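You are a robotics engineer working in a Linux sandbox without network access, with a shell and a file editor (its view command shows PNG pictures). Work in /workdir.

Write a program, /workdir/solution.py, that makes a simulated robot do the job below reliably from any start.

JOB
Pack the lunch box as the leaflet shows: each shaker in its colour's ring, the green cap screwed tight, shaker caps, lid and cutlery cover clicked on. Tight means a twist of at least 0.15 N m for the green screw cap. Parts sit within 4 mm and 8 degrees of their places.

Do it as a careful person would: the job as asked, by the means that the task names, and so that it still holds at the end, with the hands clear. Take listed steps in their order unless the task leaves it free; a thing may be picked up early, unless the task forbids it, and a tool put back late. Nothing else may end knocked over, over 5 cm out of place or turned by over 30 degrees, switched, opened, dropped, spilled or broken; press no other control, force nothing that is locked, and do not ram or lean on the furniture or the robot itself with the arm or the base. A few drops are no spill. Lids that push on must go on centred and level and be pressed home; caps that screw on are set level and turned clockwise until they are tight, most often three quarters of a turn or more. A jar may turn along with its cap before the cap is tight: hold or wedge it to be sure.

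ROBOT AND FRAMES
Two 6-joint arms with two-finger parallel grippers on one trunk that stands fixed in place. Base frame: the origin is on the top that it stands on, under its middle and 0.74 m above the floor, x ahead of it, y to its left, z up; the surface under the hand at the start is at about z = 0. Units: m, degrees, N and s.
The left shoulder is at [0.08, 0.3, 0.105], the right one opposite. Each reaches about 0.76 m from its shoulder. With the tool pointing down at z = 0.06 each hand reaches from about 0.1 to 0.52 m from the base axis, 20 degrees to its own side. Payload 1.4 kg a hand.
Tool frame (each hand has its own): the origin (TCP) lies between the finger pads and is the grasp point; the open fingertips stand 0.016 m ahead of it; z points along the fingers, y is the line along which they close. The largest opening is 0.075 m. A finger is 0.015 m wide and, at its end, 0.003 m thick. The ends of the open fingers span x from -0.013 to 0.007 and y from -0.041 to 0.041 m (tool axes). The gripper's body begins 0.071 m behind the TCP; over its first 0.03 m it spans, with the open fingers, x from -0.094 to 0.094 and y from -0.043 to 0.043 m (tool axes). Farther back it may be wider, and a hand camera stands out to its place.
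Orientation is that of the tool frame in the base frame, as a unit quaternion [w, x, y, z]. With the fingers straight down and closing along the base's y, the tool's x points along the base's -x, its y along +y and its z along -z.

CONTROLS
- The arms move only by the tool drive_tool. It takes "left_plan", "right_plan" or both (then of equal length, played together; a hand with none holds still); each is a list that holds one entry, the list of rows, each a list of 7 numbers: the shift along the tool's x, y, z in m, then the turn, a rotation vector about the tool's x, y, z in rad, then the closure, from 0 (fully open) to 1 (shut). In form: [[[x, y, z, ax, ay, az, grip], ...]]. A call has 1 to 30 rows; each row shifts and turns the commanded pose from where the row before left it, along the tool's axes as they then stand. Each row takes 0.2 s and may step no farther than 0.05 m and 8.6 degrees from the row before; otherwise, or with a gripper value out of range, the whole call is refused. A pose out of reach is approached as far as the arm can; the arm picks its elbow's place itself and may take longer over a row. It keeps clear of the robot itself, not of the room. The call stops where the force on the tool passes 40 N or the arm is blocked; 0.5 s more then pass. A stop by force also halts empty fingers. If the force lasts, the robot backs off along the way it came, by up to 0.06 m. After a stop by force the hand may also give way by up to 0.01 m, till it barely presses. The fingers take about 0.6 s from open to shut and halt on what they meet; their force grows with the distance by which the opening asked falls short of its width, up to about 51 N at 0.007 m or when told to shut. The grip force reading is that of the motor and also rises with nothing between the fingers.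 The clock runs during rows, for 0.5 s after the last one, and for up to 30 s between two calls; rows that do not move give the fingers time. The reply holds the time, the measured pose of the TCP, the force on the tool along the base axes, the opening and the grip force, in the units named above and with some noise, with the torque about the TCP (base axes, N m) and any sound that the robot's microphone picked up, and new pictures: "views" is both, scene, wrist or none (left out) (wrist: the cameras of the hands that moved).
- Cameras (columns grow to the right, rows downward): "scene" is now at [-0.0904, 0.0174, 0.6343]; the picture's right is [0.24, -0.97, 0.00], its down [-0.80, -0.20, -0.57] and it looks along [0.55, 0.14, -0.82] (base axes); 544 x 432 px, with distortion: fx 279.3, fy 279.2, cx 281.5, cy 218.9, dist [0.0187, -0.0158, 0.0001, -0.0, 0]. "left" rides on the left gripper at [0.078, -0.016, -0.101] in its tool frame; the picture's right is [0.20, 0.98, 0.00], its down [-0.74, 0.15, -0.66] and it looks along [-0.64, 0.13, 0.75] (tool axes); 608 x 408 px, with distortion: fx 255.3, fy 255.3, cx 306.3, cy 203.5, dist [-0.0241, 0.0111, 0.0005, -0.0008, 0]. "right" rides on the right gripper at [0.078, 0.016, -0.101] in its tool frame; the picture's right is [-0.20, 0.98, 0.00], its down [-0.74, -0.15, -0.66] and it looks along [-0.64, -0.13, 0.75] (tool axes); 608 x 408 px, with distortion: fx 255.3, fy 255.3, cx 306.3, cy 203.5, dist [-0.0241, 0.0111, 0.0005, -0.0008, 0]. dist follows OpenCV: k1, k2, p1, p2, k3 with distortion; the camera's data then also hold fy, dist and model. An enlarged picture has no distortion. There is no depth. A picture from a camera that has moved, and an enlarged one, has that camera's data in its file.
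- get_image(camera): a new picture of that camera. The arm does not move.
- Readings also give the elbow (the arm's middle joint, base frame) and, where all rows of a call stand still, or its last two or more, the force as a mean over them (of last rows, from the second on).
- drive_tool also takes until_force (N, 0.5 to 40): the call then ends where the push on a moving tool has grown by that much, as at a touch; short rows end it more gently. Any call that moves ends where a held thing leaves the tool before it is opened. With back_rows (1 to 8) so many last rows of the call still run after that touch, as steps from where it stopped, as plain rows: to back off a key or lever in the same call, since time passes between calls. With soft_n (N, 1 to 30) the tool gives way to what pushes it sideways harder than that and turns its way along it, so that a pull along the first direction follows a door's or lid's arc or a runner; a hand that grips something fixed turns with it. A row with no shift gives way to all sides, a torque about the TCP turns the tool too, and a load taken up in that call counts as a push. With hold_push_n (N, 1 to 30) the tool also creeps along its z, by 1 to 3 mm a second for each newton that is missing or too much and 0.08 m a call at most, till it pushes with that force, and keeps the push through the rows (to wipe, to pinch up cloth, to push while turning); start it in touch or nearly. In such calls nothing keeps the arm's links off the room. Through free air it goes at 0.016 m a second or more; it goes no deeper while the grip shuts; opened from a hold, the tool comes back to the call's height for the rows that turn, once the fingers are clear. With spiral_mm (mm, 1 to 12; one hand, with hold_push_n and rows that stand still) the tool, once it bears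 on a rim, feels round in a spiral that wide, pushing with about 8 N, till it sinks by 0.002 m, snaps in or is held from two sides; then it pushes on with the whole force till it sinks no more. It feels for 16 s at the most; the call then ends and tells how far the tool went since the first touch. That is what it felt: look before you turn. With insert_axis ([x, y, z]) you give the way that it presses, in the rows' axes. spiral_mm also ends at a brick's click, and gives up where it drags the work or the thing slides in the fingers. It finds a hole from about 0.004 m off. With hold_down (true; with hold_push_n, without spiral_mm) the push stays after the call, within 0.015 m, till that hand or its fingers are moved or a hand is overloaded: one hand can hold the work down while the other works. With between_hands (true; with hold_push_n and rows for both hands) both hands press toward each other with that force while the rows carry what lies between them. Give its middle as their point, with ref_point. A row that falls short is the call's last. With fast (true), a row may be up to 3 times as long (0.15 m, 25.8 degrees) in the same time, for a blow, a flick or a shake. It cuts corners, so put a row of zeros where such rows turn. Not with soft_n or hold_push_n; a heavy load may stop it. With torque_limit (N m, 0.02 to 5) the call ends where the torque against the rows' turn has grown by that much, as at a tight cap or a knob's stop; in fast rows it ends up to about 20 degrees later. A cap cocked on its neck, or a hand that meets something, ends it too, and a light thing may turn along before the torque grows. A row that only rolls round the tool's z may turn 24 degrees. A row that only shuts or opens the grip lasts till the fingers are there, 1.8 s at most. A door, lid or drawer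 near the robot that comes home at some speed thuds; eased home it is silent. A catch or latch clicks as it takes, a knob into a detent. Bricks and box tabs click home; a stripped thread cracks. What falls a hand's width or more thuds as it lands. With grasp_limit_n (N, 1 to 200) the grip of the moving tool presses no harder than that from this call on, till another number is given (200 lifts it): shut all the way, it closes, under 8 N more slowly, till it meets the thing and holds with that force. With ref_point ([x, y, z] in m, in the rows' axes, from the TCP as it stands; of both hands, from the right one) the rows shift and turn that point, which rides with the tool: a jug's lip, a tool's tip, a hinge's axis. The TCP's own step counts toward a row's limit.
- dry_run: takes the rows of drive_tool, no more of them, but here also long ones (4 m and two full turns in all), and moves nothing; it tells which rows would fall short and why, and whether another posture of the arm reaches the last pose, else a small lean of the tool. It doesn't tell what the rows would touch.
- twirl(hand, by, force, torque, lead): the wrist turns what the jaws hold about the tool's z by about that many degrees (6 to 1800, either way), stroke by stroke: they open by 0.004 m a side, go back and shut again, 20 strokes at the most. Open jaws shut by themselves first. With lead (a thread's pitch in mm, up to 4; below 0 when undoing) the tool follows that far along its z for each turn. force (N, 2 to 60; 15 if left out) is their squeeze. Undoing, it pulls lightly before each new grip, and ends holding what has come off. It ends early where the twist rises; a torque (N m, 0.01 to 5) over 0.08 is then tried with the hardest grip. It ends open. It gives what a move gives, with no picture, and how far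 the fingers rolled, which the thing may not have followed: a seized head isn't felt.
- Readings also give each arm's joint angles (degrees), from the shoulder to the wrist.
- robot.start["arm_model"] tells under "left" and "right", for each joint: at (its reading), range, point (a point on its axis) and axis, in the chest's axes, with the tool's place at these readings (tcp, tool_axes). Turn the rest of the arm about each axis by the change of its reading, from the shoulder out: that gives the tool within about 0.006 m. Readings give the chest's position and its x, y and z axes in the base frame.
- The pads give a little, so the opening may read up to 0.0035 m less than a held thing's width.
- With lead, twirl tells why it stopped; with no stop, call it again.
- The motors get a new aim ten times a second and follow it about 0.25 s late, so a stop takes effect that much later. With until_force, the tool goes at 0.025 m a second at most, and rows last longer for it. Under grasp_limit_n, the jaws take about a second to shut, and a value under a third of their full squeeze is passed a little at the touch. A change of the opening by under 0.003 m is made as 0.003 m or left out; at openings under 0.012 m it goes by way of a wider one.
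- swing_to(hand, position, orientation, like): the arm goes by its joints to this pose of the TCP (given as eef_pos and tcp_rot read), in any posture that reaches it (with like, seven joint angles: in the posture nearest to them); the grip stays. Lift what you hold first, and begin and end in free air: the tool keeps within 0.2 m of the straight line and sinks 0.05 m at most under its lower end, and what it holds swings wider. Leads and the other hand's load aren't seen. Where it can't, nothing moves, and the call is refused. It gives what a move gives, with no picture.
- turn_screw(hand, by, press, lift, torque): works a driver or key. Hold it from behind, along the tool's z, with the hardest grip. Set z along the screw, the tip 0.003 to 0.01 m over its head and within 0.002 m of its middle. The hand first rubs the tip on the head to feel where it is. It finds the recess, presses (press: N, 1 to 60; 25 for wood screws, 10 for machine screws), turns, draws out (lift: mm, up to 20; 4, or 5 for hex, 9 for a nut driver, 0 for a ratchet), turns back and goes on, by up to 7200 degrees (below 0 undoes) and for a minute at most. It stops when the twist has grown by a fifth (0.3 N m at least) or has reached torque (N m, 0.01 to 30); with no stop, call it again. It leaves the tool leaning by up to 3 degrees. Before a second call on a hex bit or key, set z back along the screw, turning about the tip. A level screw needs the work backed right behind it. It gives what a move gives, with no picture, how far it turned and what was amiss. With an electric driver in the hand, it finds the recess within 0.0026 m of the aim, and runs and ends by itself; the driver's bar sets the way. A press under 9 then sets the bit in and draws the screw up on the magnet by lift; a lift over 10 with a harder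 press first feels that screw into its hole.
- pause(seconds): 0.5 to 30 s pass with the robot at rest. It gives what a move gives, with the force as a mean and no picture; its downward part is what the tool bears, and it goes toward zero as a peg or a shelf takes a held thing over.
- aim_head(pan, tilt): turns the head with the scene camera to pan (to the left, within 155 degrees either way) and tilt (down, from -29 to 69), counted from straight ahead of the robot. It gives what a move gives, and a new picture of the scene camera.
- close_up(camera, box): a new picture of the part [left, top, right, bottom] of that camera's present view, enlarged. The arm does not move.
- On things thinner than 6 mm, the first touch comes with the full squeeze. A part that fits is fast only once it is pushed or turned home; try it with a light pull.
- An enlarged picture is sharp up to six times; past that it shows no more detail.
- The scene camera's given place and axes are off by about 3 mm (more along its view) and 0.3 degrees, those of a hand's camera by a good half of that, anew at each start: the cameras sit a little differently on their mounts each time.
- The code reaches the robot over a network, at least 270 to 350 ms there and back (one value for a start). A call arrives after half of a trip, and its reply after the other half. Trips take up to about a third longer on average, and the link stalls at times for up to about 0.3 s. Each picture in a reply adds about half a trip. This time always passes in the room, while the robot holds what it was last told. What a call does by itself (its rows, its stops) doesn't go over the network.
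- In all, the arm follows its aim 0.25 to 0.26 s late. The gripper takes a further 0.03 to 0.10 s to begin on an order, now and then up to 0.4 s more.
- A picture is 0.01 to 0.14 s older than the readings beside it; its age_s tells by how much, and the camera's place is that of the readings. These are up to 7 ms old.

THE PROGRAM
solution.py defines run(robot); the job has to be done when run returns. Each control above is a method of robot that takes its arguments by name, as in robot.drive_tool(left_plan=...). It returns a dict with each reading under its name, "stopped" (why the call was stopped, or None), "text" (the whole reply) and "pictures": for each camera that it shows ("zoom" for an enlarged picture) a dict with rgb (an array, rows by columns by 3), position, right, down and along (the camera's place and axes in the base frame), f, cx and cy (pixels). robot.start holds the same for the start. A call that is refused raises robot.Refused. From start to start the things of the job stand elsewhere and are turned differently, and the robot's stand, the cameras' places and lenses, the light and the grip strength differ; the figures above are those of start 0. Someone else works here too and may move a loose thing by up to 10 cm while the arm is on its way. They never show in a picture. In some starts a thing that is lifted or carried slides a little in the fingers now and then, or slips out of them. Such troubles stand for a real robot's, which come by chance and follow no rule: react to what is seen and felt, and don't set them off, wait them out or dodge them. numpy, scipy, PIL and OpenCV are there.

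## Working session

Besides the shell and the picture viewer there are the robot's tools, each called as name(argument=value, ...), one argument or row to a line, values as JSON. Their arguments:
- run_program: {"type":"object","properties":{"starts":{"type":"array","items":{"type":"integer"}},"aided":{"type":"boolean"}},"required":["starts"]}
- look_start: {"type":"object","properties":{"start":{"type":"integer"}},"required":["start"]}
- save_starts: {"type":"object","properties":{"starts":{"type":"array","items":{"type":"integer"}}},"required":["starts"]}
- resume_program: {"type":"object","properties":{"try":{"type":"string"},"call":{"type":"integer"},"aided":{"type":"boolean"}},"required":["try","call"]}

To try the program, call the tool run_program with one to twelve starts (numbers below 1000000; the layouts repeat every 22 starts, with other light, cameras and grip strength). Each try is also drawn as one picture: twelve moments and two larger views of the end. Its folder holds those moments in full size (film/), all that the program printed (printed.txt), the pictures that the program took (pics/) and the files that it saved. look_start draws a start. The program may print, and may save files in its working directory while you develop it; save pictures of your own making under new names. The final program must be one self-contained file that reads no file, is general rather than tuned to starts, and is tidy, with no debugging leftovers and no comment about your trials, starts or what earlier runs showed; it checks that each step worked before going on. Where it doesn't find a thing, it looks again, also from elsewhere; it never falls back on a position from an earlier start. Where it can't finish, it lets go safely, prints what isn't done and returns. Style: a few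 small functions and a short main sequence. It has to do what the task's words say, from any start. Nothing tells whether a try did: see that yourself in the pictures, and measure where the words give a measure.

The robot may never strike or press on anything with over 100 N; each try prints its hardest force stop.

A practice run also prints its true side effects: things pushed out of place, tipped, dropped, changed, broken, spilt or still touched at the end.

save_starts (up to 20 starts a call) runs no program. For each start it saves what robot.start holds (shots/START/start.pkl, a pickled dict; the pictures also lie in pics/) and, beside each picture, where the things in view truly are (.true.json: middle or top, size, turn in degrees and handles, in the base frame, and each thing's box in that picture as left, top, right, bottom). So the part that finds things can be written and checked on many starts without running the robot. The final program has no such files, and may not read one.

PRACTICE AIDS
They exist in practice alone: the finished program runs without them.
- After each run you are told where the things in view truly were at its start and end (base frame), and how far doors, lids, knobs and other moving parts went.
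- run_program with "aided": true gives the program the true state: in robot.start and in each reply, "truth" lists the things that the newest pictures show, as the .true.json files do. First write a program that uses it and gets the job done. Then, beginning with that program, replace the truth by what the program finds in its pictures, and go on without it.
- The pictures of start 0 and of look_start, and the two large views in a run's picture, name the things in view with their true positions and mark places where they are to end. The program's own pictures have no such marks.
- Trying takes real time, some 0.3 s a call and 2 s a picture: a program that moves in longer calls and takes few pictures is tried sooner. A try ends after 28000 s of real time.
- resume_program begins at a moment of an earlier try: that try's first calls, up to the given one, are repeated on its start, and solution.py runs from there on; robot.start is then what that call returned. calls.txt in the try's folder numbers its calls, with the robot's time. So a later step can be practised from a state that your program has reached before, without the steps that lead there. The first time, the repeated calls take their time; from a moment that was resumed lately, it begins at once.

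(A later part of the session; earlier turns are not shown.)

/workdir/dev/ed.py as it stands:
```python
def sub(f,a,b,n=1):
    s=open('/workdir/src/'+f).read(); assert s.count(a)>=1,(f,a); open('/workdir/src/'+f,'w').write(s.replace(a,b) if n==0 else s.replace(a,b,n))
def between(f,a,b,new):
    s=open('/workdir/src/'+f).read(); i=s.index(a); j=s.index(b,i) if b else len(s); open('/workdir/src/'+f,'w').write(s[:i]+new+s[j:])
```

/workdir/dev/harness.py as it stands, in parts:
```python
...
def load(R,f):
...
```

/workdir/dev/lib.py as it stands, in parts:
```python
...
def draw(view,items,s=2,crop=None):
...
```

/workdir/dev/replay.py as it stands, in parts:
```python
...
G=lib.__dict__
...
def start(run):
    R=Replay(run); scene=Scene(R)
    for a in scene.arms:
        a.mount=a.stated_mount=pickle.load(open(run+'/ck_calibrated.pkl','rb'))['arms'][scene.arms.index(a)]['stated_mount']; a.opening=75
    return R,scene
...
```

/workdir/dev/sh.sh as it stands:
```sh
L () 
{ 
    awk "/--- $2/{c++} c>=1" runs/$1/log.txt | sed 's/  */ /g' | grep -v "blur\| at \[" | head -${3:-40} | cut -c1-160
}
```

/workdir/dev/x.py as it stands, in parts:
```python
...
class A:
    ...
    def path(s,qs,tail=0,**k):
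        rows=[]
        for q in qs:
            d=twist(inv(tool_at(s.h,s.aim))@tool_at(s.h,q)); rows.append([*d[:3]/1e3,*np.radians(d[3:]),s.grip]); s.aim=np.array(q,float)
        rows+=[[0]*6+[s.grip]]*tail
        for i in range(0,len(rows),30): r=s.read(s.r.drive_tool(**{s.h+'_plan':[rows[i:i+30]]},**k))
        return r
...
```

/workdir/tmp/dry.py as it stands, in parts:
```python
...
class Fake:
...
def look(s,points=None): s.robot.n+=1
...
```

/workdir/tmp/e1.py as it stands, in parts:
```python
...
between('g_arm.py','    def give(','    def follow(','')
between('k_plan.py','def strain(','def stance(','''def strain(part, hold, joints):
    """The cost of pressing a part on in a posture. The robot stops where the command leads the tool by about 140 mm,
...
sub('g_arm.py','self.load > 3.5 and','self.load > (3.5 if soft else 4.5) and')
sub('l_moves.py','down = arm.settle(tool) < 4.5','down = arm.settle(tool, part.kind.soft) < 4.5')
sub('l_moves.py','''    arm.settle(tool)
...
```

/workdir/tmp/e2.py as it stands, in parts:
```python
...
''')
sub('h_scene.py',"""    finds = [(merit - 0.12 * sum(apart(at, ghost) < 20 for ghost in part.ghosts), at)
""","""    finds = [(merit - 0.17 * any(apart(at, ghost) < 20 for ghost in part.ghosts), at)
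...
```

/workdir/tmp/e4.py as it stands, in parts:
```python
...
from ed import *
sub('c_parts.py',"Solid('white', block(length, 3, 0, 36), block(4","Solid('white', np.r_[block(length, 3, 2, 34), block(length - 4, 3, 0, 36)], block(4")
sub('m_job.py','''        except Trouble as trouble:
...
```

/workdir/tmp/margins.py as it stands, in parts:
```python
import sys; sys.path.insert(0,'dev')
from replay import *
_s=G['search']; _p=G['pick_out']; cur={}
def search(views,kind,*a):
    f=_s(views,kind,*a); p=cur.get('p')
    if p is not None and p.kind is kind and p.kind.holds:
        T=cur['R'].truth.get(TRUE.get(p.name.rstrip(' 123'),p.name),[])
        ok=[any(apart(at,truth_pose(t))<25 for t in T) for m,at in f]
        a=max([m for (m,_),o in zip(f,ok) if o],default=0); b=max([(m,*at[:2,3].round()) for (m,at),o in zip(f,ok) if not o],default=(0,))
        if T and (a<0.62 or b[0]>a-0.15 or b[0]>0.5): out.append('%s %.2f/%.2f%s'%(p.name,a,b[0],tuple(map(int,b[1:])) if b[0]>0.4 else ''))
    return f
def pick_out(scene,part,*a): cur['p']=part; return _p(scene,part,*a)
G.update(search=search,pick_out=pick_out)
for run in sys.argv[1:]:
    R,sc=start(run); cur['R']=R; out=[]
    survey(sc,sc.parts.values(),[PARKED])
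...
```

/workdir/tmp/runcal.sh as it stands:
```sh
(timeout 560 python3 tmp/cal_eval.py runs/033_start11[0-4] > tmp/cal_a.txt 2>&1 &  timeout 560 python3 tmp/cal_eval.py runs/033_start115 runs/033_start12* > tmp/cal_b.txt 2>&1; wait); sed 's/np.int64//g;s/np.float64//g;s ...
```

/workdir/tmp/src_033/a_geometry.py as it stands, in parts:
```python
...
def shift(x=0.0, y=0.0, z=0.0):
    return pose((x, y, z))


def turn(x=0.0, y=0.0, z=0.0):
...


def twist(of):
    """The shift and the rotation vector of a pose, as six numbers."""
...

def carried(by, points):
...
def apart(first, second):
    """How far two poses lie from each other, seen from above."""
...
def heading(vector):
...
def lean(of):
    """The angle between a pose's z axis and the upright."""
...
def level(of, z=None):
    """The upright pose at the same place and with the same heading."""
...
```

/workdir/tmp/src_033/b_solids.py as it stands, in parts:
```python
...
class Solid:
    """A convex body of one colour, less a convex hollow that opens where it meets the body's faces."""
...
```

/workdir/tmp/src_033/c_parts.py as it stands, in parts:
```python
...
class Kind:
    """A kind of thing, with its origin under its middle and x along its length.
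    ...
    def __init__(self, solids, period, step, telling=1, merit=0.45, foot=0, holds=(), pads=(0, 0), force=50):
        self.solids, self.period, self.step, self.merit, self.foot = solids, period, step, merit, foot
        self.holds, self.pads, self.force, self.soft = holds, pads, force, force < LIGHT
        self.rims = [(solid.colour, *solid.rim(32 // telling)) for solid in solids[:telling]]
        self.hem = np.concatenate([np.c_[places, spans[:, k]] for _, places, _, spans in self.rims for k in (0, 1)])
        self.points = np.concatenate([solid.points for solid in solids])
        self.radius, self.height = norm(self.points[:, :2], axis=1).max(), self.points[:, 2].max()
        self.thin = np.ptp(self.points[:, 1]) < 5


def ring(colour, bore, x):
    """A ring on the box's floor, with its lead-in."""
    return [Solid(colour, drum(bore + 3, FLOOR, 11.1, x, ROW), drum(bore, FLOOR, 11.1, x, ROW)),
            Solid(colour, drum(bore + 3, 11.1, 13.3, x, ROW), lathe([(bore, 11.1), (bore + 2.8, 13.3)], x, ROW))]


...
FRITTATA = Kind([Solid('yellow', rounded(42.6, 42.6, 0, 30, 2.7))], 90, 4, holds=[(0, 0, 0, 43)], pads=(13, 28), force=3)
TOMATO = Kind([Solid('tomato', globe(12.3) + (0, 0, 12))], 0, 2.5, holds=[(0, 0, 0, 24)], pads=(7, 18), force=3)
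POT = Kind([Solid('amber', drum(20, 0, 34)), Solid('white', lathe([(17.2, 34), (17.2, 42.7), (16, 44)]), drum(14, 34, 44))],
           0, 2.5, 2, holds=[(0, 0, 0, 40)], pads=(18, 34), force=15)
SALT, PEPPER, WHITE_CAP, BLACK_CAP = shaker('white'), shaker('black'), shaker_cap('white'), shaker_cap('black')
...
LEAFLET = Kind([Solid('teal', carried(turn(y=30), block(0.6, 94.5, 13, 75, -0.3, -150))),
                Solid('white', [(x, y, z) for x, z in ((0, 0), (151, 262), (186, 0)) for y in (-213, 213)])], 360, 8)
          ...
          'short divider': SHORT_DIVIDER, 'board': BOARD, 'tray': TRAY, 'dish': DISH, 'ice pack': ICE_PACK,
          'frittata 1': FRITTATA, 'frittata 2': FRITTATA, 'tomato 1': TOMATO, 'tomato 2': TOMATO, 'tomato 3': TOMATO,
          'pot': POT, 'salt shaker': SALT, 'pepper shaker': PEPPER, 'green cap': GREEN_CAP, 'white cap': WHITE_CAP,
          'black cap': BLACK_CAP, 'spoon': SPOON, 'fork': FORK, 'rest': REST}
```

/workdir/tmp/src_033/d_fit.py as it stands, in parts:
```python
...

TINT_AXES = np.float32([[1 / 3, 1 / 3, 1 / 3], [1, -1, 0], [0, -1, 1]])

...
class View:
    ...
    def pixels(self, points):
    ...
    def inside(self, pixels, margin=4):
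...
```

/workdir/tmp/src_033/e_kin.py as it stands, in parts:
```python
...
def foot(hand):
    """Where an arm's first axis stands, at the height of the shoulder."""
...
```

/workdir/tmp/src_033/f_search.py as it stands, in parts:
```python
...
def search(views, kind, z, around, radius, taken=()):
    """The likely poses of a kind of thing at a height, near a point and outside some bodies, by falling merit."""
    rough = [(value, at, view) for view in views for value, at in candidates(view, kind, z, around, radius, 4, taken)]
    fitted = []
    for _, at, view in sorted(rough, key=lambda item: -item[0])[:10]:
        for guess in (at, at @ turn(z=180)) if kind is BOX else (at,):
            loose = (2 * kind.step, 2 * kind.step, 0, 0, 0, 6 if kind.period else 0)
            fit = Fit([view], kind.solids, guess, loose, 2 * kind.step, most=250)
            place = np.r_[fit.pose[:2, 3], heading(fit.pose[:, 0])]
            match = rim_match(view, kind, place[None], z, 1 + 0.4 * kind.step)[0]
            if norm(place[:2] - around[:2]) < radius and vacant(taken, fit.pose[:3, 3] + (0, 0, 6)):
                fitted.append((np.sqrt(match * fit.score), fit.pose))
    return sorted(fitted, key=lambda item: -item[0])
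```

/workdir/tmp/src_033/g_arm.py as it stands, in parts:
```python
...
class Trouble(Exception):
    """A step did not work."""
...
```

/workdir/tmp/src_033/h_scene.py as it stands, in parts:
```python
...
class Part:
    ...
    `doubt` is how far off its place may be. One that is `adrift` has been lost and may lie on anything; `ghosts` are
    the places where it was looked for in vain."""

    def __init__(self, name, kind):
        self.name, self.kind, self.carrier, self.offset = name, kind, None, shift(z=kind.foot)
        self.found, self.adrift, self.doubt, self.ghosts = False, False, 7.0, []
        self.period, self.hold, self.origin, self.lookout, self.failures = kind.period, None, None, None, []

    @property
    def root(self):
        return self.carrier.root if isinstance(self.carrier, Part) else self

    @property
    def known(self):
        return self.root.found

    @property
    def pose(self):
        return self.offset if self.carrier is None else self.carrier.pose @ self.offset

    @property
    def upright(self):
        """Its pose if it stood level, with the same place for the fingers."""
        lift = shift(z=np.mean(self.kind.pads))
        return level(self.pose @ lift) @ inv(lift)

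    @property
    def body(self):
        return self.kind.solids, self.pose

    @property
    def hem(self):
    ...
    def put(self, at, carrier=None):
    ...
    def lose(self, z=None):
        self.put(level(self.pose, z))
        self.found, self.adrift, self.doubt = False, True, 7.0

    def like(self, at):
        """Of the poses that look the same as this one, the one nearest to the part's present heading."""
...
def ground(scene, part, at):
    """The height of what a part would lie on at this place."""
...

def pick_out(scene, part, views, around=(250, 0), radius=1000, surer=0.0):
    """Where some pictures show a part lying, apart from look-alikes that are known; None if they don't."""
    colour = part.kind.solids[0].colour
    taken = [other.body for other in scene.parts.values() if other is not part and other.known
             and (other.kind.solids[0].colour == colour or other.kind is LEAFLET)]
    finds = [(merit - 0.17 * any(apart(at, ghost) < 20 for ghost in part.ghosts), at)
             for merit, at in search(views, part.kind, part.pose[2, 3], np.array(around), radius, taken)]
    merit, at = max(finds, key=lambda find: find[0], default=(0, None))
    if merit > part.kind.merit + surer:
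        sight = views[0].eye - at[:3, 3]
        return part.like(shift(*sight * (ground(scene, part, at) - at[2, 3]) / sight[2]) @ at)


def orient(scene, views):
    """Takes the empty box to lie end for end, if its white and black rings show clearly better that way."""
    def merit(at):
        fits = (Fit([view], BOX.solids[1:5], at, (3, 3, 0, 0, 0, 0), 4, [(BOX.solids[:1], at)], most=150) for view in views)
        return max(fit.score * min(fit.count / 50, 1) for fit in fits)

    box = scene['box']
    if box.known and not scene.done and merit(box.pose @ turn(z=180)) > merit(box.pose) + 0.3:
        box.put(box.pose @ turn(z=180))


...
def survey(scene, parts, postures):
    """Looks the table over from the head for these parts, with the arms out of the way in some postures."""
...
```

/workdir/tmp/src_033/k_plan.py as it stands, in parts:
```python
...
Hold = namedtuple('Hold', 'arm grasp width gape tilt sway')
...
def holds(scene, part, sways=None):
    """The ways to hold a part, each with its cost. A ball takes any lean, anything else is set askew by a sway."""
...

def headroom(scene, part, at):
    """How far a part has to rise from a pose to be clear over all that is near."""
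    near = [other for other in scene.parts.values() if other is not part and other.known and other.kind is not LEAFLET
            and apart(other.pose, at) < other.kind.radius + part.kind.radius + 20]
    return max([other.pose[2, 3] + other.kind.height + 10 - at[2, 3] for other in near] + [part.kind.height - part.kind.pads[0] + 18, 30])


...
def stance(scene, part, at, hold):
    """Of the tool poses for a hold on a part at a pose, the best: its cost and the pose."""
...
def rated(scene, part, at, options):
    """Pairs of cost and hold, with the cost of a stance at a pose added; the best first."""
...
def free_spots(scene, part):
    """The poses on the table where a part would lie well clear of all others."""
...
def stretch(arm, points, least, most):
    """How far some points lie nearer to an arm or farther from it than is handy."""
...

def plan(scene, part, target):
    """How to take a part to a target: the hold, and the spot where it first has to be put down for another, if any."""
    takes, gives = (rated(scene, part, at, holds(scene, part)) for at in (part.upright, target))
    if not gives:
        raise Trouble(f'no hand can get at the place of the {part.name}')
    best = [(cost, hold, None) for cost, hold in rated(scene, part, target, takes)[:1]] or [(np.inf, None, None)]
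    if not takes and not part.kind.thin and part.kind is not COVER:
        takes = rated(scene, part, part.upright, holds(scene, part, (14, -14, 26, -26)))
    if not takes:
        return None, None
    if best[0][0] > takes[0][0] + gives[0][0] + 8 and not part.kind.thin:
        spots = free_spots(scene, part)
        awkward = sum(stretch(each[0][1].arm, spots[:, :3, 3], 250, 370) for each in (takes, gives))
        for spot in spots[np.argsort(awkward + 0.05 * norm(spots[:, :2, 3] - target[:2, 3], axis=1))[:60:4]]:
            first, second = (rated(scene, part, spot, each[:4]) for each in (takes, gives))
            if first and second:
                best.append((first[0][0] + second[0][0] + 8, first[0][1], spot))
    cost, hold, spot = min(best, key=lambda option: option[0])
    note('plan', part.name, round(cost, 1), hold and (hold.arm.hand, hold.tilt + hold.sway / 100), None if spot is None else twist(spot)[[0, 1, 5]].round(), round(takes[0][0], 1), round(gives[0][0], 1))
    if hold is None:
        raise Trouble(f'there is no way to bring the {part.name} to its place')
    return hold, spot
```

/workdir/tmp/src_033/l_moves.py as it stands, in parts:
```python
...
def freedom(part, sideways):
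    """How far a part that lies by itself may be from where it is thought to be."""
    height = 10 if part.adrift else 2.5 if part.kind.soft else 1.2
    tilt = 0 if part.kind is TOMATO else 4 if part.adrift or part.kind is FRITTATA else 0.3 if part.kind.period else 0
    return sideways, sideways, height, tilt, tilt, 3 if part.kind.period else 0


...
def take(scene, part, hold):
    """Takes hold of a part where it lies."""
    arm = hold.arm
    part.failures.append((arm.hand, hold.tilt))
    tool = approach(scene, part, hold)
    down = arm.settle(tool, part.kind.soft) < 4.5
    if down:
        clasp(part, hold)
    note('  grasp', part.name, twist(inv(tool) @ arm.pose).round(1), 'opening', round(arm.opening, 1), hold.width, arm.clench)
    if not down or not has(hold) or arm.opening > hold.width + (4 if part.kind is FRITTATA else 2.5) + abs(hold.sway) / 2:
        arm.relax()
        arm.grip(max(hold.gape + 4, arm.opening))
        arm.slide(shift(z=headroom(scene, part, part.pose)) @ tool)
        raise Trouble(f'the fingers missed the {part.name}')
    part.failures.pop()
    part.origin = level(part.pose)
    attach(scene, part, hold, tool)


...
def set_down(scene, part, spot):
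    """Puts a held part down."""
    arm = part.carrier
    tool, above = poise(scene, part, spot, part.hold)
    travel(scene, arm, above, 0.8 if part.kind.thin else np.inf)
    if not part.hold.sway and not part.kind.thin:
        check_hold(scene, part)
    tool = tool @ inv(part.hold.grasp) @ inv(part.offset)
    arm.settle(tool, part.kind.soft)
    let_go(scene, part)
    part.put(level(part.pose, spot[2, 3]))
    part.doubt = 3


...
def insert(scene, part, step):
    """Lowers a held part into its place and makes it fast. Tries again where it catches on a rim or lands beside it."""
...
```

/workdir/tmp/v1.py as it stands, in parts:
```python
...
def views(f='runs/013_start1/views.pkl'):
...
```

```bash
cd /workdir; source dev/sh.sh; L 033_start114 "long divider" 24; python3 - <<'E'
import pickle,numpy as np
for run,n in (('112',289),('112',538),('114',100),('123',683),('123',993),('129',698)):
    L=pickle.load(open(f'runs/033_start{run}/log.pkl','rb'))
    for c in L:
        if n-1<=c[0]<=n+1:
            r=c[3]; h='right' if run=='114' else 'left'
            print(run,c[0],c[1],np.round(np.array(r[h+'_eef_pos'])*1000),r[h+'_opening'],r[h+'_grasp_force'],len(c[2].get(h+'_plan',[[]])[0]),[(t['name'],t['foot_top_z'],t['tilt']) for t in r.get('truth') or []][:0], [l for l in r['text'].split('\n') if 'heard' in l])
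E
```

```text
--- long divider # 86
plan long divider 2.1 ('right', 12.0) None 1.9 0.1
 locate long divider 0.93 313 [ 2.4 -0.9 -0.2 -0. -0. 0.5]
 settle 0 0.9 [ 0.8 -0.3 0.1]
 grasp long divider [ 1.1 1. 3. -0.2 0.3 0.1] opening 2.2 3 56.2
 along long divider 0.99 245 -0.32 1.46 [-0.2 0.8 0.2 -0.3 -0.1 -0.2]
#100 STOP stopped in row 7 (right hand): the held thing left the tool; the commanded pose is now the measured one

Trouble: the right arm was stopped: stopped in row 7 (right hand): the held thing left the tool; the commanded pose is now the measured one
--- long divider # 101
plan long divider 2.0 ('right', 12.0) None 1.8 0.1
 side view 0.79 [-78. 37. 15. 0. 0. -80.]
 locate long divider 0.97 369 [ 2. 2.1 5.9 -0.5 0.4 0.5]
 settle 0 0.9 [ 0. 0.3 -0.2]
 grasp long divider [ 0.1 0.9 -0.1 -0.1 0.1 -0. ] opening 2.2 3 56.6
 along long divider 0.98 262 -3.34 0.89 [-3.3 0.7 0.1 -0.2 -0. -0. ]
 locate box 0.84 677 [-3.5 -0.4 -1.8 -0.1 -0.1 -0.4]
 along long divider 0.96 304 -2.62 0.88 [-2.6 1.7 -0. -0.5 0. 0.6]
 regrip [160. 40. 0. -0. -0. 90.]
 settle 0 1.3 [ 0. 0.9 -0.6]
 along long divider 0.99 182 17.47 -0.41 [17.4 0.5 -0.3 0.6 0.1 0.3]
 locate box 0.83 681 [-0.7 0.2 0.6 -0.1 -0. 0.1]
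 along long divider 0.98 200 -0.4 0.3 [-0.4 -0.4 0. -0.1 -0. -0.3]
 caught [-5.7 -4.5 29.6 -2.2 0.9 -0.5]
112 288 drive_tool [253. 109.  36.] 0.0458 22.8 3 [] []
112 289 drive_tool [251. 112.  70.] 0.0259 0.0 7 [] []
112 290 swing_to [251. 112.  70.] 0.0034 0.1 0 [] []
112 537 drive_tool [106. -27.  80.] 0.0396 8.7 8 [] []
112 538 drive_tool [277. 110. 123.] 0.0211 0.1 22 [] []
112 539 swing_to [277. 110. 123.] 0.0 0.0 0 [] []Traceback (most recent call last):
  File "<stdin>", line 7, in <module>
KeyError: 'right_eef_pos'
```

```bash
cd /workdir; cat tmp/dry.py | head -70; python3 - <<'E'
import pickle,numpy as np,glob,os
L=pickle.load(open('runs/033_start112/log.pkl','rb'))
for c in L:
    if 530<c[0]<640:
        T=[t for t in c[3].get('truth') or [] if t['name']=='dressing pot']
        if T: print(c[0],c[1],T[0]['centre'],T[0]['tilt'],T[0]['yaw'],T[0]['foot_top_z'])
print([ (i,c[0],c[1]) for i,c in enumerate([c for c in L if c[1] in('get_image','close_up','aim_head')]) if 538<c[0]<560])
E
```

```text
"""dry.py N...: runs the job's logic on a layout with perfect arms and sight."""
import sys; sys.path.insert(0,'/workdir/dev')
from lib import *
import lib,re
G=lib.__dict__
class Fake:
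    Refused=KeyError
    n=0; last={'left_grasp_force':0,'right_grasp_force':0,'left_contact_force':0,'right_contact_force':0}
    def __init__(s,st): s.start=pickle.load(open('shots/0/start.pkl','rb'))
    def mark(s,*a): pass
def layout(st):
    if os.path.exists('tmp/layout%d.pkl'%st): return pickle.load(open('tmp/layout%d.pkl'%st,'rb'))
    f=[f for f in sorted(glob.glob('runs/*_start%d/ck_calibrated.pkl'%st))][-1]
    return {n:p['offset'] for n,p in pickle.load(open(f,'rb'))['parts'].items() if p.get('found',True)}
def follow(s,path):
    s.robot.n+=1; s.aim=s.goal=s.joints=path[-1]
    if min(slack(j) for j in path)<-1.5: out.append("!range")
    if min(crowding(j,s.gape) for j in path)<-8: out.append('!crowd %.0f'%min(crowding(j,s.gape) for j in path))
    s.snapped|=s.push>15; s.clench=3; s.torque=.4
    if s.closure<1: s.opening=75*(1-s.closure)
def grip(s,opening,force=200):
    s.robot.n+=1; s.closure=1-opening/75; s.opening=opening or getattr(s,'wanted',0); s.clench=3
Arm.follow,Arm.grip=follow,grip
def look(s,points=None): s.robot.n+=1
Arm.look=look
_take=take
def take(scene,part,hold): hold.arm.wanted=hold.width; _take(scene,part,hold)
G.update(astray=lambda *a:np.zeros(2),take=take,locate=lambda *a:0,keep_up=lambda *a:0,check_hold=lambda *a:1,sight_along=lambda *a:1,verify=lambda *a:0,inspect=lambda *a:0,seek=lambda *a:0)
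def pr(*a):
    if not a: return
    t=' '.join(map(str,a))
    if a[0]=='plan': out.append('| %s %.0f %s%s%s'%(a[1].replace(' divider','D').replace('frittata ','F').replace('tomato ','T').replace(' shaker',''),a[2],a[3] and a[3][0][0],a[3] and a[3][1],'' if a[4] is None else '*'))
    elif a[0]=='Trouble:' or 'Not done' in t or a[0] in('room','draw'): out.append('!!'+t)
    elif 'blur' in t and V: out.append('b%s'%a[2])
    elif 'side view' in t and V: out.append('>%s'%a[1])
G['print']=G['note']=pr
V='-v' in sys.argv
def make(st):
    scene=Scene(Fake(st))
    for n,o in layout(st).items():
        if o is not None: scene[n].put(o)
    for a in scene.arms: a.goal=a.joints=a.aim=TUCKED.copy()
    scene.stake_out()
    return scene
if __name__=='__main__':
  for st in [int(a) for a in sys.argv[1:] if a[0]!='-']:
    out=[]; scene=make(st); t=time.time()
    for s in STEPS:
        if not scene[s.part].known: out.append('?'+s.part); scene.done.add(s.part)
    b=scene['box'].pose
    while True:
        work(scene); left=[s for s in STEPS if s.part not in scene.done]
        if not left: break
        s=left[0]; scene[s.part].put(scene[s.base].pose@s.offset,scene[s.base]); scene.done.add(s.part); out.append('FAILED')
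    finish(scene)
    o=[x for k,x in enumerate(out) if x not in out[max(0,k-3):k] or x[0] in 'b>']
    print(st,twist(b)[[0,1,5]].round(),'%.0fs'%(time.time()-t),scene.robot.n,'calls',' '.join(o))
531 drive_tool [0.104, -0.038, 0.022] 0 -5.0 [0.0, 0.044]
532 drive_tool [0.104, -0.038, 0.022] 0 -5.0 [0.0, 0.044]
533 drive_tool [0.104, -0.038, 0.022] 0 -5.0 [0.0, 0.044]
534 drive_tool [0.104, -0.038, 0.022] 0 -5.0 [0.0, 0.044]
535 drive_tool [0.104, -0.038, 0.022] 0 -5.0 [0.0, 0.044]
536 drive_tool [0.104, -0.038, 0.022] 0 -5.0 [0.0, 0.044]
537 drive_tool [0.103, -0.036, 0.064] 0 -5.0 [0.042, 0.087]
538 drive_tool [0.308, -0.087, 0.02] 90 51.0 [-0.007, 0.047]
539 swing_to [0.308, -0.087, 0.02] 90 51.0 [-0.007, 0.047]
540 swing_to [0.308, -0.087, 0.02] 90 51.0 [-0.007, 0.047]
541 drive_tool [0.308, -0.087, 0.02] 90 51.0 [-0.007, 0.047]
542 drive_tool [0.308, -0.087, 0.02] 90 51.0 [-0.007, 0.047]
543 drive_tool [0.308, -0.087, 0.02] 90 51.0 [-0.007, 0.047]
544 drive_tool [0.308, -0.087, 0.02] 90 51.0 [-0.007, 0.047]
545 swing_to [0.308, -0.087, 0.02] 90 51.0 [-0.007, 0.047]
546 drive_tool [0.308, -0.087, 0.02] 90 51.0 [-0.007, 0.047]
547 aim_head [0.308, -0.087, 0.02] 90 51.0 [-0.007, 0.047]
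548 close_up [0.308, -0.087, 0.02] 90 51.0 [-0.007, 0.047]
549 close_up [0.308, -0.087, 0.02] 90 51.0 [-0.007, 0.047]
550 aim_head [0.308, -0.087, 0.02] 90 51.0 [-0.007, 0.047]
551 close_up [0.308, -0.087, 0.02] 90 51.0 [-0.007, 0.047]
552 close_up [0.308, -0.087, 0.02] 90 51.0 [-0.007, 0.047]
553 aim_head [0.308, -0.087, 0.02] 90 51.0 [-0.007, 0.047]
554 close_up [0.308, -0.087, 0.02] 90 51.0 [-0.007, 0.047]
555 close_up [0.308, -0.087, 0.02] 90 51.0 [-0.007, 0.047]
556 aim_head [0.308, -0.087, 0.02] 90 51.0 [-0.007, 0.047]
557 close_up [0.308, -0.087, 0.02] 90 51.0 [-0.007, 0.047]
558 close_up [0.308, -0.087, 0.02] 90 51.0 [-0.007, 0.047]
559 aim_head [0.308, -0.087, 0.02] 90 51.0 [-0.007, 0.047]
560 close_up [0.308, -0.087, 0.02] 90 51.0 [-0.007, 0.047]
561 close_up [0.308, -0.087, 0.02] 90 51.0 [-0.007, 0.047]
562 aim_head [0.308, -0.087, 0.02] 90 51.0 [-0.007, 0.047]
563 close_up [0.308, -0.087, 0.02] 90 51.0 [-0.007, 0.047]
564 close_up [0.308, -0.087, 0.02] 90 51.0 [-0.007, 0.047]
565 swing_to [0.308, -0.087, 0.02] 90 51.0 [-0.007, 0.047]
566 drive_tool [0.308, -0.087, 0.02] 90 51.0 [-0.007, 0.047]
567 swing_to [0.308, -0.087, 0.02] 90 51.0 [-0.007, 0.047]
568 drive_tool [0.308, -0.087, 0.02] 90 51.0 [-0.007, 0.047]
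569 aim_head [0.308, -0.087, 0.02] 90 51.0 [-0.007, 0.047]
570 close_up [0.308, -0.087, 0.02] 90 51.0 [-0.007, 0.047]
571 close_up [0.308, -0.087, 0.02] 90 51.0 [-0.007, 0.047]
572 aim_head [0.308, -0.087, 0.02] 90 51.0 [-0.007, 0.047]
573 close_up [0.308, -0.087, 0.02] 90 51.0 [-0.007, 0.047]
574 close_up [0.308, -0.087, 0.02] 90 51.0 [-0.007, 0.047]
575 aim_head [0.308, -0.087, 0.02] 90 51.0 [-0.007, 0.047]
576 close_up [0.308, -0.087, 0.02] 90 51.0 [-0.007, 0.047]
577 close_up [0.308, -0.087, 0.02] 90 51.0 [-0.007, 0.047]
578 aim_head [0.308, -0.087, 0.02] 90 51.0 [-0.007, 0.047]
579 close_up [0.308, -0.087, 0.02] 90 51.0 [-0.007, 0.047]
580 close_up [0.308, -0.087, 0.02] 90 51.0 [-0.007, 0.047]
581 aim_head [0.308, -0.087, 0.02] 90 51.0 [-0.007, 0.047]
582 close_up [0.308, -0.087, 0.02] 90 51.0 [-0.007, 0.047]
583 close_up [0.308, -0.087, 0.02] 90 51.0 [-0.007, 0.047]
584 aim_head [0.308, -0.087, 0.02] 90 51.0 [-0.007, 0.047]
585 close_up [0.308, -0.087, 0.02] 90 51.0 [-0.007, 0.047]
586 close_up [0.308, -0.087, 0.02] 90 51.0 [-0.007, 0.047]
587 swing_to [0.308, -0.087, 0.02] 90 51.0 [-0.007, 0.047]
588 drive_tool [0.308, -0.087, 0.02] 90 51.0 [-0.007, 0.047]
589 get_image [0.308, -0.087, 0.02] 90 51.0 [-0.007, 0.047]
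590 drive_tool [0.308, -0.087, 0.02] 90 51.0 [-0.007, 0.047]
591 get_image [0.308, -0.087, 0.02] 90 51.0 [-0.007, 0.047]
592 drive_tool [0.308, -0.087, 0.02] 90 51.0 [-0.007, 0.047]
593 get_image [0.308, -0.087, 0.02] 90 51.0 [-0.007, 0.047]
594 drive_tool [0.308, -0.087, 0.02] 90 51.0 [-0.007, 0.047]
595 get_image [0.308, -0.087, 0.02] 90 51.0 [-0.007, 0.047]
596 drive_tool [0.308, -0.087, 0.02] 90 51.0 [-0.007, 0.047]
597 get_image [0.308, -0.087, 0.02] 90 51.0 [-0.007, 0.047]
598 drive_tool [0.308, -0.087, 0.02] 90 51.0 [-0.007, 0.047]
599 get_image [0.308, -0.087, 0.02] 90 51.0 [-0.007, 0.047]
600 drive_tool [0.308, -0.087, 0.02] 90 51.0 [-0.007, 0.047]
601 drive_tool [0.308, -0.087, 0.02] 90 51.0 [-0.007, 0.047]
602 get_image [0.308, -0.087, 0.02] 90 51.0 [-0.007, 0.047]
603 drive_tool [0.308, -0.087, 0.02] 90 51.0 [-0.007, 0.047]
604 drive_tool [0.308, -0.087, 0.02] 90 51.0 [-0.007, 0.047]
605 get_image [0.308, -0.087, 0.02] 90 51.0 [-0.007, 0.047]
606 drive_tool [0.308, -0.087, 0.02] 90 51.0 [-0.007, 0.047]
607 get_image [0.308, -0.087, 0.02] 90 51.0 [-0.007, 0.047]
608 drive_tool [0.308, -0.087, 0.02] 90 51.0 [-0.007, 0.047]
609 get_image [0.308, -0.087, 0.02] 90 51.0 [-0.007, 0.047]
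610 drive_tool [0.308, -0.087, 0.02] 90 51.0 [-0.007, 0.047]
611 drive_tool [0.308, -0.087, 0.02] 90 51.0 [-0.007, 0.047]
612 swing_to [0.308, -0.087, 0.02] 90 51.0 [-0.007, 0.047]
613 drive_tool [0.308, -0.087, 0.02] 90 51.0 [-0.007, 0.047]
614 get_image [0.308, -0.087, 0.02] 90 51.0 [-0.007, 0.047]
615 drive_tool [0.308, -0.087, 0.02] 90 51.0 [-0.007, 0.047]
616 get_image [0.308, -0.087, 0.02] 90 51.0 [-0.007, 0.047]
617 drive_tool [0.308, -0.087, 0.02] 90 51.0 [-0.007, 0.047]
618 drive_tool [0.308, -0.087, 0.02] 90 51.0 [-0.007, 0.047]
619 get_image [0.308, -0.087, 0.02] 90 51.0 [-0.007, 0.047]
620 drive_tool [0.308, -0.087, 0.02] 90 51.0 [-0.007, 0.047]
621 get_image [0.308, -0.087, 0.02] 90 51.0 [-0.007, 0.047]
622 drive_tool [0.308, -0.087, 0.02] 90 51.0 [-0.007, 0.047]
623 get_image [0.308, -0.087, 0.02] 90 51.0 [-0.007, 0.047]
624 drive_tool [0.308, -0.087, 0.02] 90 51.0 [-0.007, 0.047]
625 get_image [0.308, -0.087, 0.02] 90 51.0 [-0.007, 0.047]
626 drive_tool [0.308, -0.087, 0.02] 90 51.0 [-0.007, 0.047]
627 drive_tool [0.308, -0.087, 0.02] 90 51.0 [-0.007, 0.047]
628 get_image [0.308, -0.087, 0.02] 90 51.0 [-0.007, 0.047]
629 drive_tool [0.308, -0.087, 0.02] 90 51.0 [-0.007, 0.047]
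630 get_image [0.308, -0.087, 0.02] 90 51.0 [-0.007, 0.047]
631 drive_tool [0.308, -0.087, 0.02] 90 51.0 [-0.007, 0.047]
632 get_image [0.308, -0.087, 0.02] 90 51.0 [-0.007, 0.047]
633 drive_tool [0.308, -0.087, 0.02] 90 51.0 [-0.007, 0.047]
634 get_image [0.308, -0.087, 0.02] 90 51.0 [-0.007, 0.047]
635 swing_to [0.308, -0.087, 0.02] 90 51.0 [-0.007, 0.047]
636 drive_tool [0.308, -0.087, 0.02] 90 51.0 [-0.007, 0.047]
637 swing_to [0.308, -0.087, 0.02] 90 51.0 [-0.007, 0.047]
638 drive_tool [0.308, -0.087, 0.02] 90 51.0 [-0.007, 0.047]
639 drive_tool [0.308, -0.087, 0.02] 90 51.0 [-0.007, 0.047]
[(147, 547, 'aim_head'), (148, 548, 'close_up'), (149, 549, 'close_up'), (150, 550, 'aim_head'), (151, 551, 'close_up'), (152, 552, 'close_up'), (153, 553, 'aim_head'), (154, 554, 'close_up'), (155, 555, 'close_up'), (156, 556, 'aim_head'), (157, 557, 'close_up'), (158, 558, 'close_up'), (159, 559, 'aim_head')]
```

```bash
cd /workdir; python3 - <<'E'
import sys; sys.path.insert(0,'dev')
from ed import *
f='c_parts.py'
sub(f,'''        self.thin = np.ptp(self.points[:, 1]) < 5
''','''        self.thin = np.ptp(self.points[:, 1]) < 5
        self.toppled = shift(z=self.radius) @ turn(y=90) @ shift(z=-self.height / 2)

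    @cached_property
    def on_side(self):
        """The kind of thing that a round one is when it has toppled."""
        return Kind([Solid(solid.colour, carried(self.toppled, solid.points)) for solid in self.solids], 360, 3, 2)
''')
f='h_scene.py'
between(f,'''    @property
    def upright(self):''','''    @property
    def body(self):''','''    @property
    def fallen(self):
        return lean(self.pose) > 60

    @property
    def footing(self):
        """The level pose under it."""
        return level(self.pose, self.pose[2, 3] - self.kind.radius * self.fallen)

    @property
    def steady(self):
        """Its pose if it lay level, with the same place for the fingers."""
        lift = shift(z=np.mean(self.kind.pads))
        return self.pose if self.fallen else level(self.pose @ lift) @ inv(lift)

''')
sub(f,'''self.put(level(self.pose, z))''','''self.put(level(self.footing, z))''')
between(f,'''def pick_out(''','''def orient(''','''def pick_out(scene, part, views, around=(250, 0), radius=1000, surer=0.0):
    """Where some pictures show a part lying, apart from other things that are known; None if they don't."""
    kind, colour = part.kind, part.kind.solids[0].colour
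    taken = [other.body for other in scene.parts.values() if other is not part and other.known
             and (other.kind.solids[0].colour == colour or other.kind is LEAFLET or other.kind.holds and other.kind.radius < 55)]
    shapes = [(kind, np.eye(4))] + ([(kind.on_side, kind.toppled)] if part.adrift and kind in (POT, SALT, PEPPER) else [])
    finds = [(merit - 0.17 * any(apart(at @ attitude, ghost) < 20 for ghost in part.ghosts), at if shape is not kind else part.like(at), attitude)
             for shape, attitude in shapes for merit, at in search(views, shape, part.footing[2, 3], np.array(around), radius, taken)]
    merit, at, attitude = max(finds, key=lambda find: find[0], default=(0, None, None))
    if merit > kind.merit + surer:
        sight = views[0].eye - at[:3, 3]
        return shift(*sight * (ground(scene, part, at) - at[2, 3]) / sight[2]) @ at @ attitude


''')
f='l_moves.py'
sub(f,'''    height = 10 if part.adrift''','''    if part.fallen:
        return 4, sideways, sideways, 8, 2, 0
    height = 10 if part.adrift''')
sub(f,'part.upright','part.steady',0); sub('k_plan.py','part.upright','part.steady',0)
sub(f,'part.origin = level(part.pose)','part.origin = part.pose if part.fallen else level(part.pose)')
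sub(f,'''    part.put(level(part.pose, spot[2, 3]))
''','''    part.put(spot if part.fallen else level(part.pose, spot[2, 3]))
''')
E
grep -n "upright\|holds(scene" src/*.py dev/*.py tmp/dry.py | cut -c1-170
cat > tmp/f1.py <<'E'
import sys; sys.path.insert(0,'dev')
from replay import *
from harness import load
R,sc0=start('runs/033_start112'); sc=load(None,'runs/033_start112/ck_salt_shaker.pkl'); sc.robot=R
R.k=147; p=sc['pot']; p.put(shift(200,50,0)); p.lose(0)
_s=G['search']
def search(views,kind,*a):
    f=_s(views,kind,*a); print(len(views),kind is POT,[(round(m,2),*twist(at)[[0,1,5]].round()) for m,at in f[:5]]); search.views=views; return f
G['search']=search
t=time.time(); survey(sc,[p],[PARKED,TUCKED]); print(time.time()-t,p.known,p.pose)
vs=[v for v in search.views if v.inside(v.pixels(p.pose[:3,3]),20)]
ims=[draw(v,[p.body],3,60) for v in vs[:3]]
for k in range(10):
    v=sc.arms[0].look()
    f=_s([v],POT.on_side,0,v.eye[:2],400); print([(round(m,2),*twist(at)[[0,1,5]].round()) for m,at in f[:3]])
for k in range(10):
    v=sc.arms[1].look()
    f=_s([v],POT.on_side,0,v.eye[:2],400); print([(round(m,2),*twist(at)[[0,1,5]].round()) for m,at in f[:3]])
    if f and f[0][0]>.5: ims.append(draw(v,[(POT.solids,f[0][1]@POT.toppled)],3,60))
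cv2.imwrite('tmp/o.png',np.hstack([cv2.resize(i,(300,int(300*i.shape[0]/i.shape[1])))[:260] if i.shape[0]/i.shape[1]>.87 else cv2.resize(i,(300,260)) for i in ims[:5]])[:,:,::-1])
E
python3 tmp/f1.py 2>&1 | sed 's/np.float64//g;s/np.float32//g'; rm -rf fits log.txt
```

```text
src/a_geometry.py:60:    """The angle between a pose's z axis and the upright."""
src/a_geometry.py:65:    """The upright pose at the same place and with the same heading."""
src/k_plan.py:8:def holds(scene, part, sways=None):
src/k_plan.py:91:    takes, gives = (rated(scene, part, at, holds(scene, part)) for at in (part.steady, target))
src/k_plan.py:96:        takes = rated(scene, part, part.steady, holds(scene, part, (14, -14, 26, -26)))
src/l_moves.py:324:    start, takes = level(box.pose, 0), rated(scene, box, level(box.pose, 0), holds(scene, box))
24 True []
24 False []
24 True [((0.23), (266.0), (-310.0), (-0.0)), ((0.2), (309.0), (-93.0), (0.0)), ((0.19), (309.0), (-93.0), (0.0))]
24 False [((0.65), (306.0), (-86.0), (141.0)), ((0.64), (306.0), (-86.0), (140.0)), ((0.64), (306.0), (-86.0), (141.0)), ((0.61), (306.0), (-86.0), (140.0)), ((0.58), (306.0), (-86.0), (141.0))]
2.152106761932373 True [[   0.     -0.63   -0.77  323.25]
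 [  -0.     -0.77    0.63 -100.32]
 [  -1.      0.     -0.     20.  ]
 [   0.      0.      0.      1.  ]]
Traceback (most recent call last):
  File "/workdir/tmp/f1.py", line 14, in <module>
    v=sc.arms[0].look()
  File "/workdir/src/g_arm.py", line 195, in look
    view = View(self.robot.get_image(camera=self.hand)['pictures'][self.hand])
                ^^^^^^^^^^^^^^^^^^^^
AttributeError: 'NoneType' object has no attribute 'get_image'
```

```bash
cd /workdir; sed -i 's/sc.robot=R$/sc.robot=R\nfor a in sc.arms: a.robot=R/' tmp/f1.py; python3 tmp/f1.py 2>&1 | sed 's/np.float64//g;s/np.float32//g' | tail -21 | grep -v '^\[\]'; rm -rf fits log.txt
```

```text
 [   0.      0.      0.      1.  ]]
[((0.23), (257.0), (304.0), (50.0)), ((0.2), (256.0), (352.0), (4.0)), ((0.17), (248.0), (409.0), (-3.0))]
[((0.45), (307.0), (-87.0), (140.0)), ((0.23), (290.0), (-255.0), (-110.0)), ((0.22), (363.0), (-305.0), (-107.0))]
[((0.19), (252.0), (-320.0), (-155.0))]
[((0.48), (309.0), (-89.0), (139.0)), ((0.25), (331.0), (-119.0), (-144.0))]
[((0.69), (308.0), (-88.0), (140.0)), ((0.26), (321.0), (-75.0), (-161.0)), ((0.25), (409.0), (-299.0), (-131.0))]
[((0.52), (310.0), (-89.0), (141.0)), ((0.27), (323.0), (-94.0), (-91.0)), ((0.23), (289.0), (-81.0), (-124.0))]
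[((0.26), (233.0), (324.0), (-178.0)), ((0.21), (265.0), (283.0), (15.0)), ((0.19), (253.0), (333.0), (47.0))]
[((0.19), (271.0), (287.0), (0.0))]
[((0.27), (263.0), (299.0), (9.0)), ((0.26), (262.0), (311.0), (6.0)), ((0.22), (264.0), (273.0), (19.0))]
[((0.39), (305.0), (-88.0), (133.0))]
[((0.25), (265.0), (284.0), (10.0)), ((0.23), (256.0), (408.0), (2.0)), ((0.22), (267.0), (266.0), (4.0))]
[((0.52), (308.0), (-86.0), (142.0)), ((0.49), (324.0), (-98.0), (-37.0)), ((0.2), (265.0), (269.0), (-0.0))]
```

View /workdir/tmp/o.png

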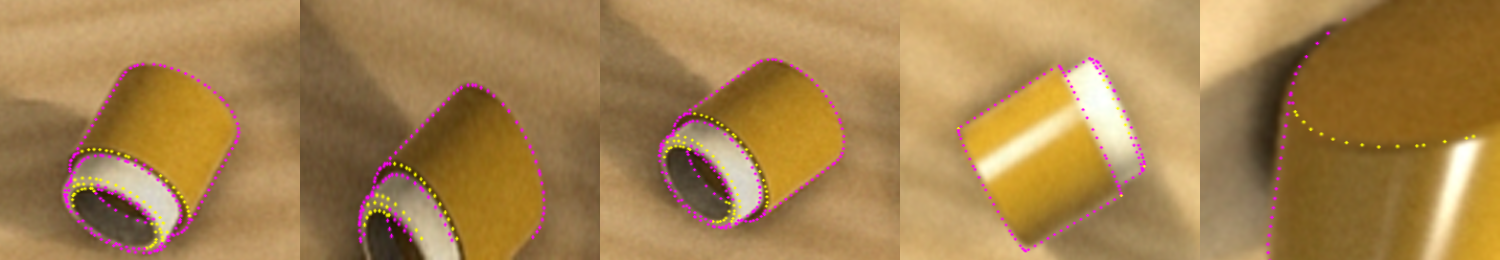

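```bash
cd /workdir; python3 - <<'E'
import sys; sys.path.insert(0,'dev')
from ed import *
sub('f_search.py','if kind is BOX else (at,)','if kind.period == 360 else (at,)')
f='k_plan.py'
between(f,'def holds(','def headroom(','''def holds(scene, part, tilts=(0, 12, -12, 24, -24, 35, -35, 45, -45, -55), sways=None):
    """The ways to hold a part, each with its cost. A ball takes any lean, anything else is set askew by a sway."""
    (low, high), ball = part.kind.pads, part.kind is TOMATO
    for tilt, sway in product(tilts, sways or ((0, 13, -13) if ball else (0,))):
        axes = turn(y=-tilt) @ DOWN
        x, _, z = carried(axes, PAD).T
        middle = x[z - z.min() < high - low].mean()
        if part.fallen:  # The fingertips have to stay above the table.
            middle = max(middle, x.max() + 2 - part.kind.radius) if tilt > 0 else min(middle, x.min() - 2 + part.kind.radius)
        pad = pose((0, 0, (low + high) / 2), (sway, 0, 0)) @ shift(-middle, 0, (low - high) / 2 - z.min())
        for (angle, along, across, width), arm in product(part.kind.holds, scene.arms):
            cost = (tilt / 15) ** 2 + (sway / (15 if ball else 7)) ** 2 + 5 * part.failures.count((arm.hand, tilt))
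            gape = width + 5 + (0 if ball else abs(sway) / 2)
            yield cost, Hold(arm, turn(z=angle) @ shift(along, across) @ pad @ axes, width, gape, tilt, sway)


''')
sub(f,'''def plan(scene''','''def turn_round(scene, part):
    """A hold from above on a fallen part, and a spot to lay it on with its top toward that arm, which can then stand it up."""
    spots = free_spots(scene, part)
    for _, hold in rated(scene, part, part.pose, holds(scene, part, (60, -70, 75, 90, -90, 105, -110, 125, -125)))[:3]:
        awkward = stretch(hold.arm, spots[:, :3, 3], 370, 430) + 0.1 * norm(spots[:, :2, 3] - part.pose[:2, 3], axis=1)
        for spot, veer in product(spots[np.argsort(awkward)[:40:4]], (0, 35, -35)):
            spot = spot @ turn(z=heading(foot(hold.arm.hand) - spot[:3, 3]) + veer) @ part.kind.toppled
            if stance(scene, part, spot, hold)[0] < 8 and rated(scene, part, spot, holds(scene, part, (45, -45))):
                return hold, spot
    raise Trouble(f'no hand can get at the {part.name}')


def plan(scene''')
sub(f,'''    if not takes and not part.kind.thin and''','''    if part.fallen and (not takes or takes[0][0] > 40):
        return turn_round(scene, part)
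    if not takes and not part.kind.thin and''')
sub(f,'holds(scene, part, (14, -14, 26, -26))','holds(scene, part, sways=(14, -14, 26, -26))')
E
cat > tmp/f2.py <<'E'
import sys; sys.path.insert(0,'dev'); sys.path.insert(0,'tmp')
import dry; from dry import *
from harness import load
sc=load(None,'runs/033_start112/ck_salt_shaker.pkl'); sc.robot=Fake(0)
for a in sc.arms: a.robot=sc.robot
for name in('pot','salt shaker'):
  p=sc[name]
  for xy in((308,-87),(420,-150),(200,-120),(500,-300)):
    row=[]
    for yaw in range(0,360,45):
        p.put(pose((*xy,0),(0,0,yaw))@p.kind.toppled)
        r=rated(sc,p,p.pose,holds(sc,p))
        s='%.0f%s%d'%(r[0][0],r[0][1].arm.hand[0],r[0][1].tilt) if r else '-'
        if not r or r[0][0]>40:
            try: h,spot=turn_round(sc,p); s+='>%s%d'%(h.arm.hand[0],h.tilt)
            except Trouble: s+='!!'
        row.append(s)
    print(name,xy,' '.join(row))
print({n:tuple(p.pose[:2,3].round().astype(int).tolist()) for n,p in sc.parts.items() if p.carrier is None})
E
time python3 tmp/f2.py;  rm -rf fits log.txt
```

```text
pot (308, -87) -!! 10l-45 9l-45 9r45 9r-45 9r-45 24r-55 83r-55>r-70
pot (420, -150) -!! 24l-55 9l-45 9l-45 10r-45 31l-55 24r-55 ->r-90
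pot (200, -120) -!! 9l45 10l-45 9r45 9r-45 ->r-70 9r-45 24r-55
pot (500, -300) -!! -!! 16r-55 24r-55 24r-55 24r-55 15r-55 -!!
salt shaker (308, -87) -!! 12l-45 9l-45 11r-45 9r-45 9r-45 74r-55>r-70 ->r-70
salt shaker (420, -150) -!! 18l-55 11l-45 9l-45 9r-45 ->r-70 75r-55>r-70 ->r-90
salt shaker (200, -120) -!! 14l-55 12l-45 11l-45 9r-45 ->r-70 9r-45 75r-55>r-70
salt shaker (500, -300) -!! -!! -!! -!! -!! -!! -!! -!!
{'leaflet': (548, 252), 'box': (279, 327), 'lid': (160, 578), 'cover': (543, 688), 'rack': (428, 251), 'board': (340, -299), 'tray': (387, 38), 'dish': (485, 5), 'pot': (484, -284), 'salt shaker': (485, -285), 'green cap': (304, 26), 'white cap': (89, 140), 'black cap': (169, 24), 'spoon': (416, 519), 'fork': (373, 488), 'rest': (392, 500)}
real	0m17.282s
user	0m16.646s
sys	0m0.046s
```

```bash
cd /workdir; sed -i 's/\[:40:4\]\], (0, 35, -35))/[:40:4]], (0, 40, -40, 80, -80))/' src/k_plan.py; sed -i 's/(500,-300)/(540,-120),(250,620)/' tmp/f2.py; time python3 tmp/f2.py | head -10;  rm -rf fits log.txt
```

```text
pot (308, -87) ->r60 10l-45 9l-45 9r45 9r-45 9r-45 24r-55 83r-55>r-70
pot (420, -150) ->r90 24l-55 9l-45 9l-45 10r-45 31l-55 24r-55 ->r-90
pot (200, -120) ->r60 9l45 10l-45 9r45 9r-45 ->r-70 9r-45 24r-55
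pot (540, -120) ->r105 66l-45>l75 17l-45 9l-45 9r-45 24r-55 9r-45 ->r75
pot (250, 620) ->l75 ->l90 -!! -!! 83l-55>l90 ->l-70 63l-45!! -!!
salt shaker (308, -87) ->r60 12l-45 9l-45 11r-45 9r-45 9r-45 74r-55>r-70 ->r-70
salt shaker (420, -150) ->r90 18l-55 11l-45 9l-45 9r-45 ->r-70 75r-55>r-70 ->r-90
salt shaker (200, -120) ->r60 14l-55 12l-45 11l-45 9r-45 ->r-70 9r-45 75r-55>r-70
salt shaker (540, -120) ->r105 48l-45>l75 18l-55 10l-45 9r-45 74r-55>r-70 9r-45 ->r75
salt shaker (250, 620) -!! -!! -!! -!! -!! -!! -!! -!!
real	0m21.068s
user	0m20.460s
sys	0m0.073s
```

```bash
cd /workdir; python3 - <<'E'
import sys; sys.path.insert(0,'dev')
from ed import *
sub('c_parts.py','''          'frittata 1': FRITTATA, 'frittata 2': FRITTATA, 'tomato 1': TOMATO, 'tomato 2': TOMATO, 'tomato 3': TOMATO,
          'pot': POT, 'salt''','''          'pot': POT, 'frittata 1': FRITTATA, 'frittata 2': FRITTATA, 'tomato 1': TOMATO, 'tomato 2': TOMATO,
          'tomato 3': TOMATO, 'salt''')
E
(timeout 560 python3 tmp/margins.py runs/033_start11[0-4] > tmp/cal_a.txt 2>&1 &  timeout 560 python3 tmp/margins.py runs/033_start115 runs/033_start12* > tmp/cal_b.txt 2>&1; wait); sed 's/np.int64//g;s/np.float64//g' tmp/cal_a.txt tmp/cal_b.txt
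```

```text
033_start110 lid 0.95/0.54(227, 635); frittata 1 0.81/0.51(388, -225); frittata 2 0.80/0.51(388, -225); tomato 3 0.60/0.27; white cap 0.92/0.54(455, 310); fork 0.85/0.50(439, 508) []
033_start111 box 0.80/0.57(216, 535); ice pack 0.85/0.60(272, -18); frittata 1 0.84/0.50(391, -386); frittata 2 0.75/0.50(391, -386); tomato 3 0.48/0.00; white cap 0.90/0.67(301, -132) []
033_start112 box 0.84/0.62(274, 368); cover 0.93/0.56(526, 693); ice pack 0.92/0.59(279, 87); tomato 3 0.59/0.26; white cap 0.84/0.61(427, 319); black cap 0.92/0.54(615, -522) []
033_start113 box 0.78/0.57(133, 709); lid 0.94/0.51(196, 739); ice pack 0.87/0.57(304, 145); frittata 1 0.83/0.55(299, -16); frittata 2 0.76/0.55(299, -16); pepper shaker 0.44/0.32; white cap 0.95/0.56(357, 344); black cap 0.86/0.64(606, -523) ['pepper shaker']
033_start114 box 0.89/0.69(261, 172); lid 0.80/0.62(324, 154); ice pack 0.87/0.58(315, -383); frittata 1 0.77/0.54(303, -790); frittata 2 0.72/0.54(303, -790); tomato 3 0.53/0.25; pepper shaker 0.60/0.33; white cap 0.88/0.58(448, -122); fork 0.78/0.60(425, 106) []
033_start115 box 0.74/0.54(283, 164); frittata 2 0.87/0.52(302, -488); white cap 0.97/0.62(407, 130) []
033_start120 box 0.79/0.65(334, 117); ice pack 0.96/0.56(254, -98); frittata 1 0.87/0.53(304, -318); frittata 2 0.71/0.53(304, -318); white cap 0.97/0.57(471, 204); fork 0.84/0.59(453, 391) []
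033_start121 box 0.73/0.58(349, -2); lid 0.84/0.53(253, 371); ice pack 0.94/0.50(134, -115); frittata 1 0.87/0.50(307, -427); frittata 2 0.84/0.60(397, -432); white cap 0.92/0.66(337, -138); fork 0.87/0.56(439, 310) []
033_start123 box 0.81/0.54(127, 725); cover 0.87/0.51(488, 439); ice pack 0.84/0.53(614, 102); frittata 1 0.89/0.56(300, -16); frittata 2 0.88/0.57(298, -16); tomato 3 0.51/0.00; white cap 0.93/0.52(456, 486) []
033_start129 box 0.81/0.64(357, 127); cover 0.90/0.59(490, 87); frittata 1 0.77/0.51(303, -323); frittata 2 0.76/0.51(303, -323); white cap 0.90/0.63(349, 8) []
```

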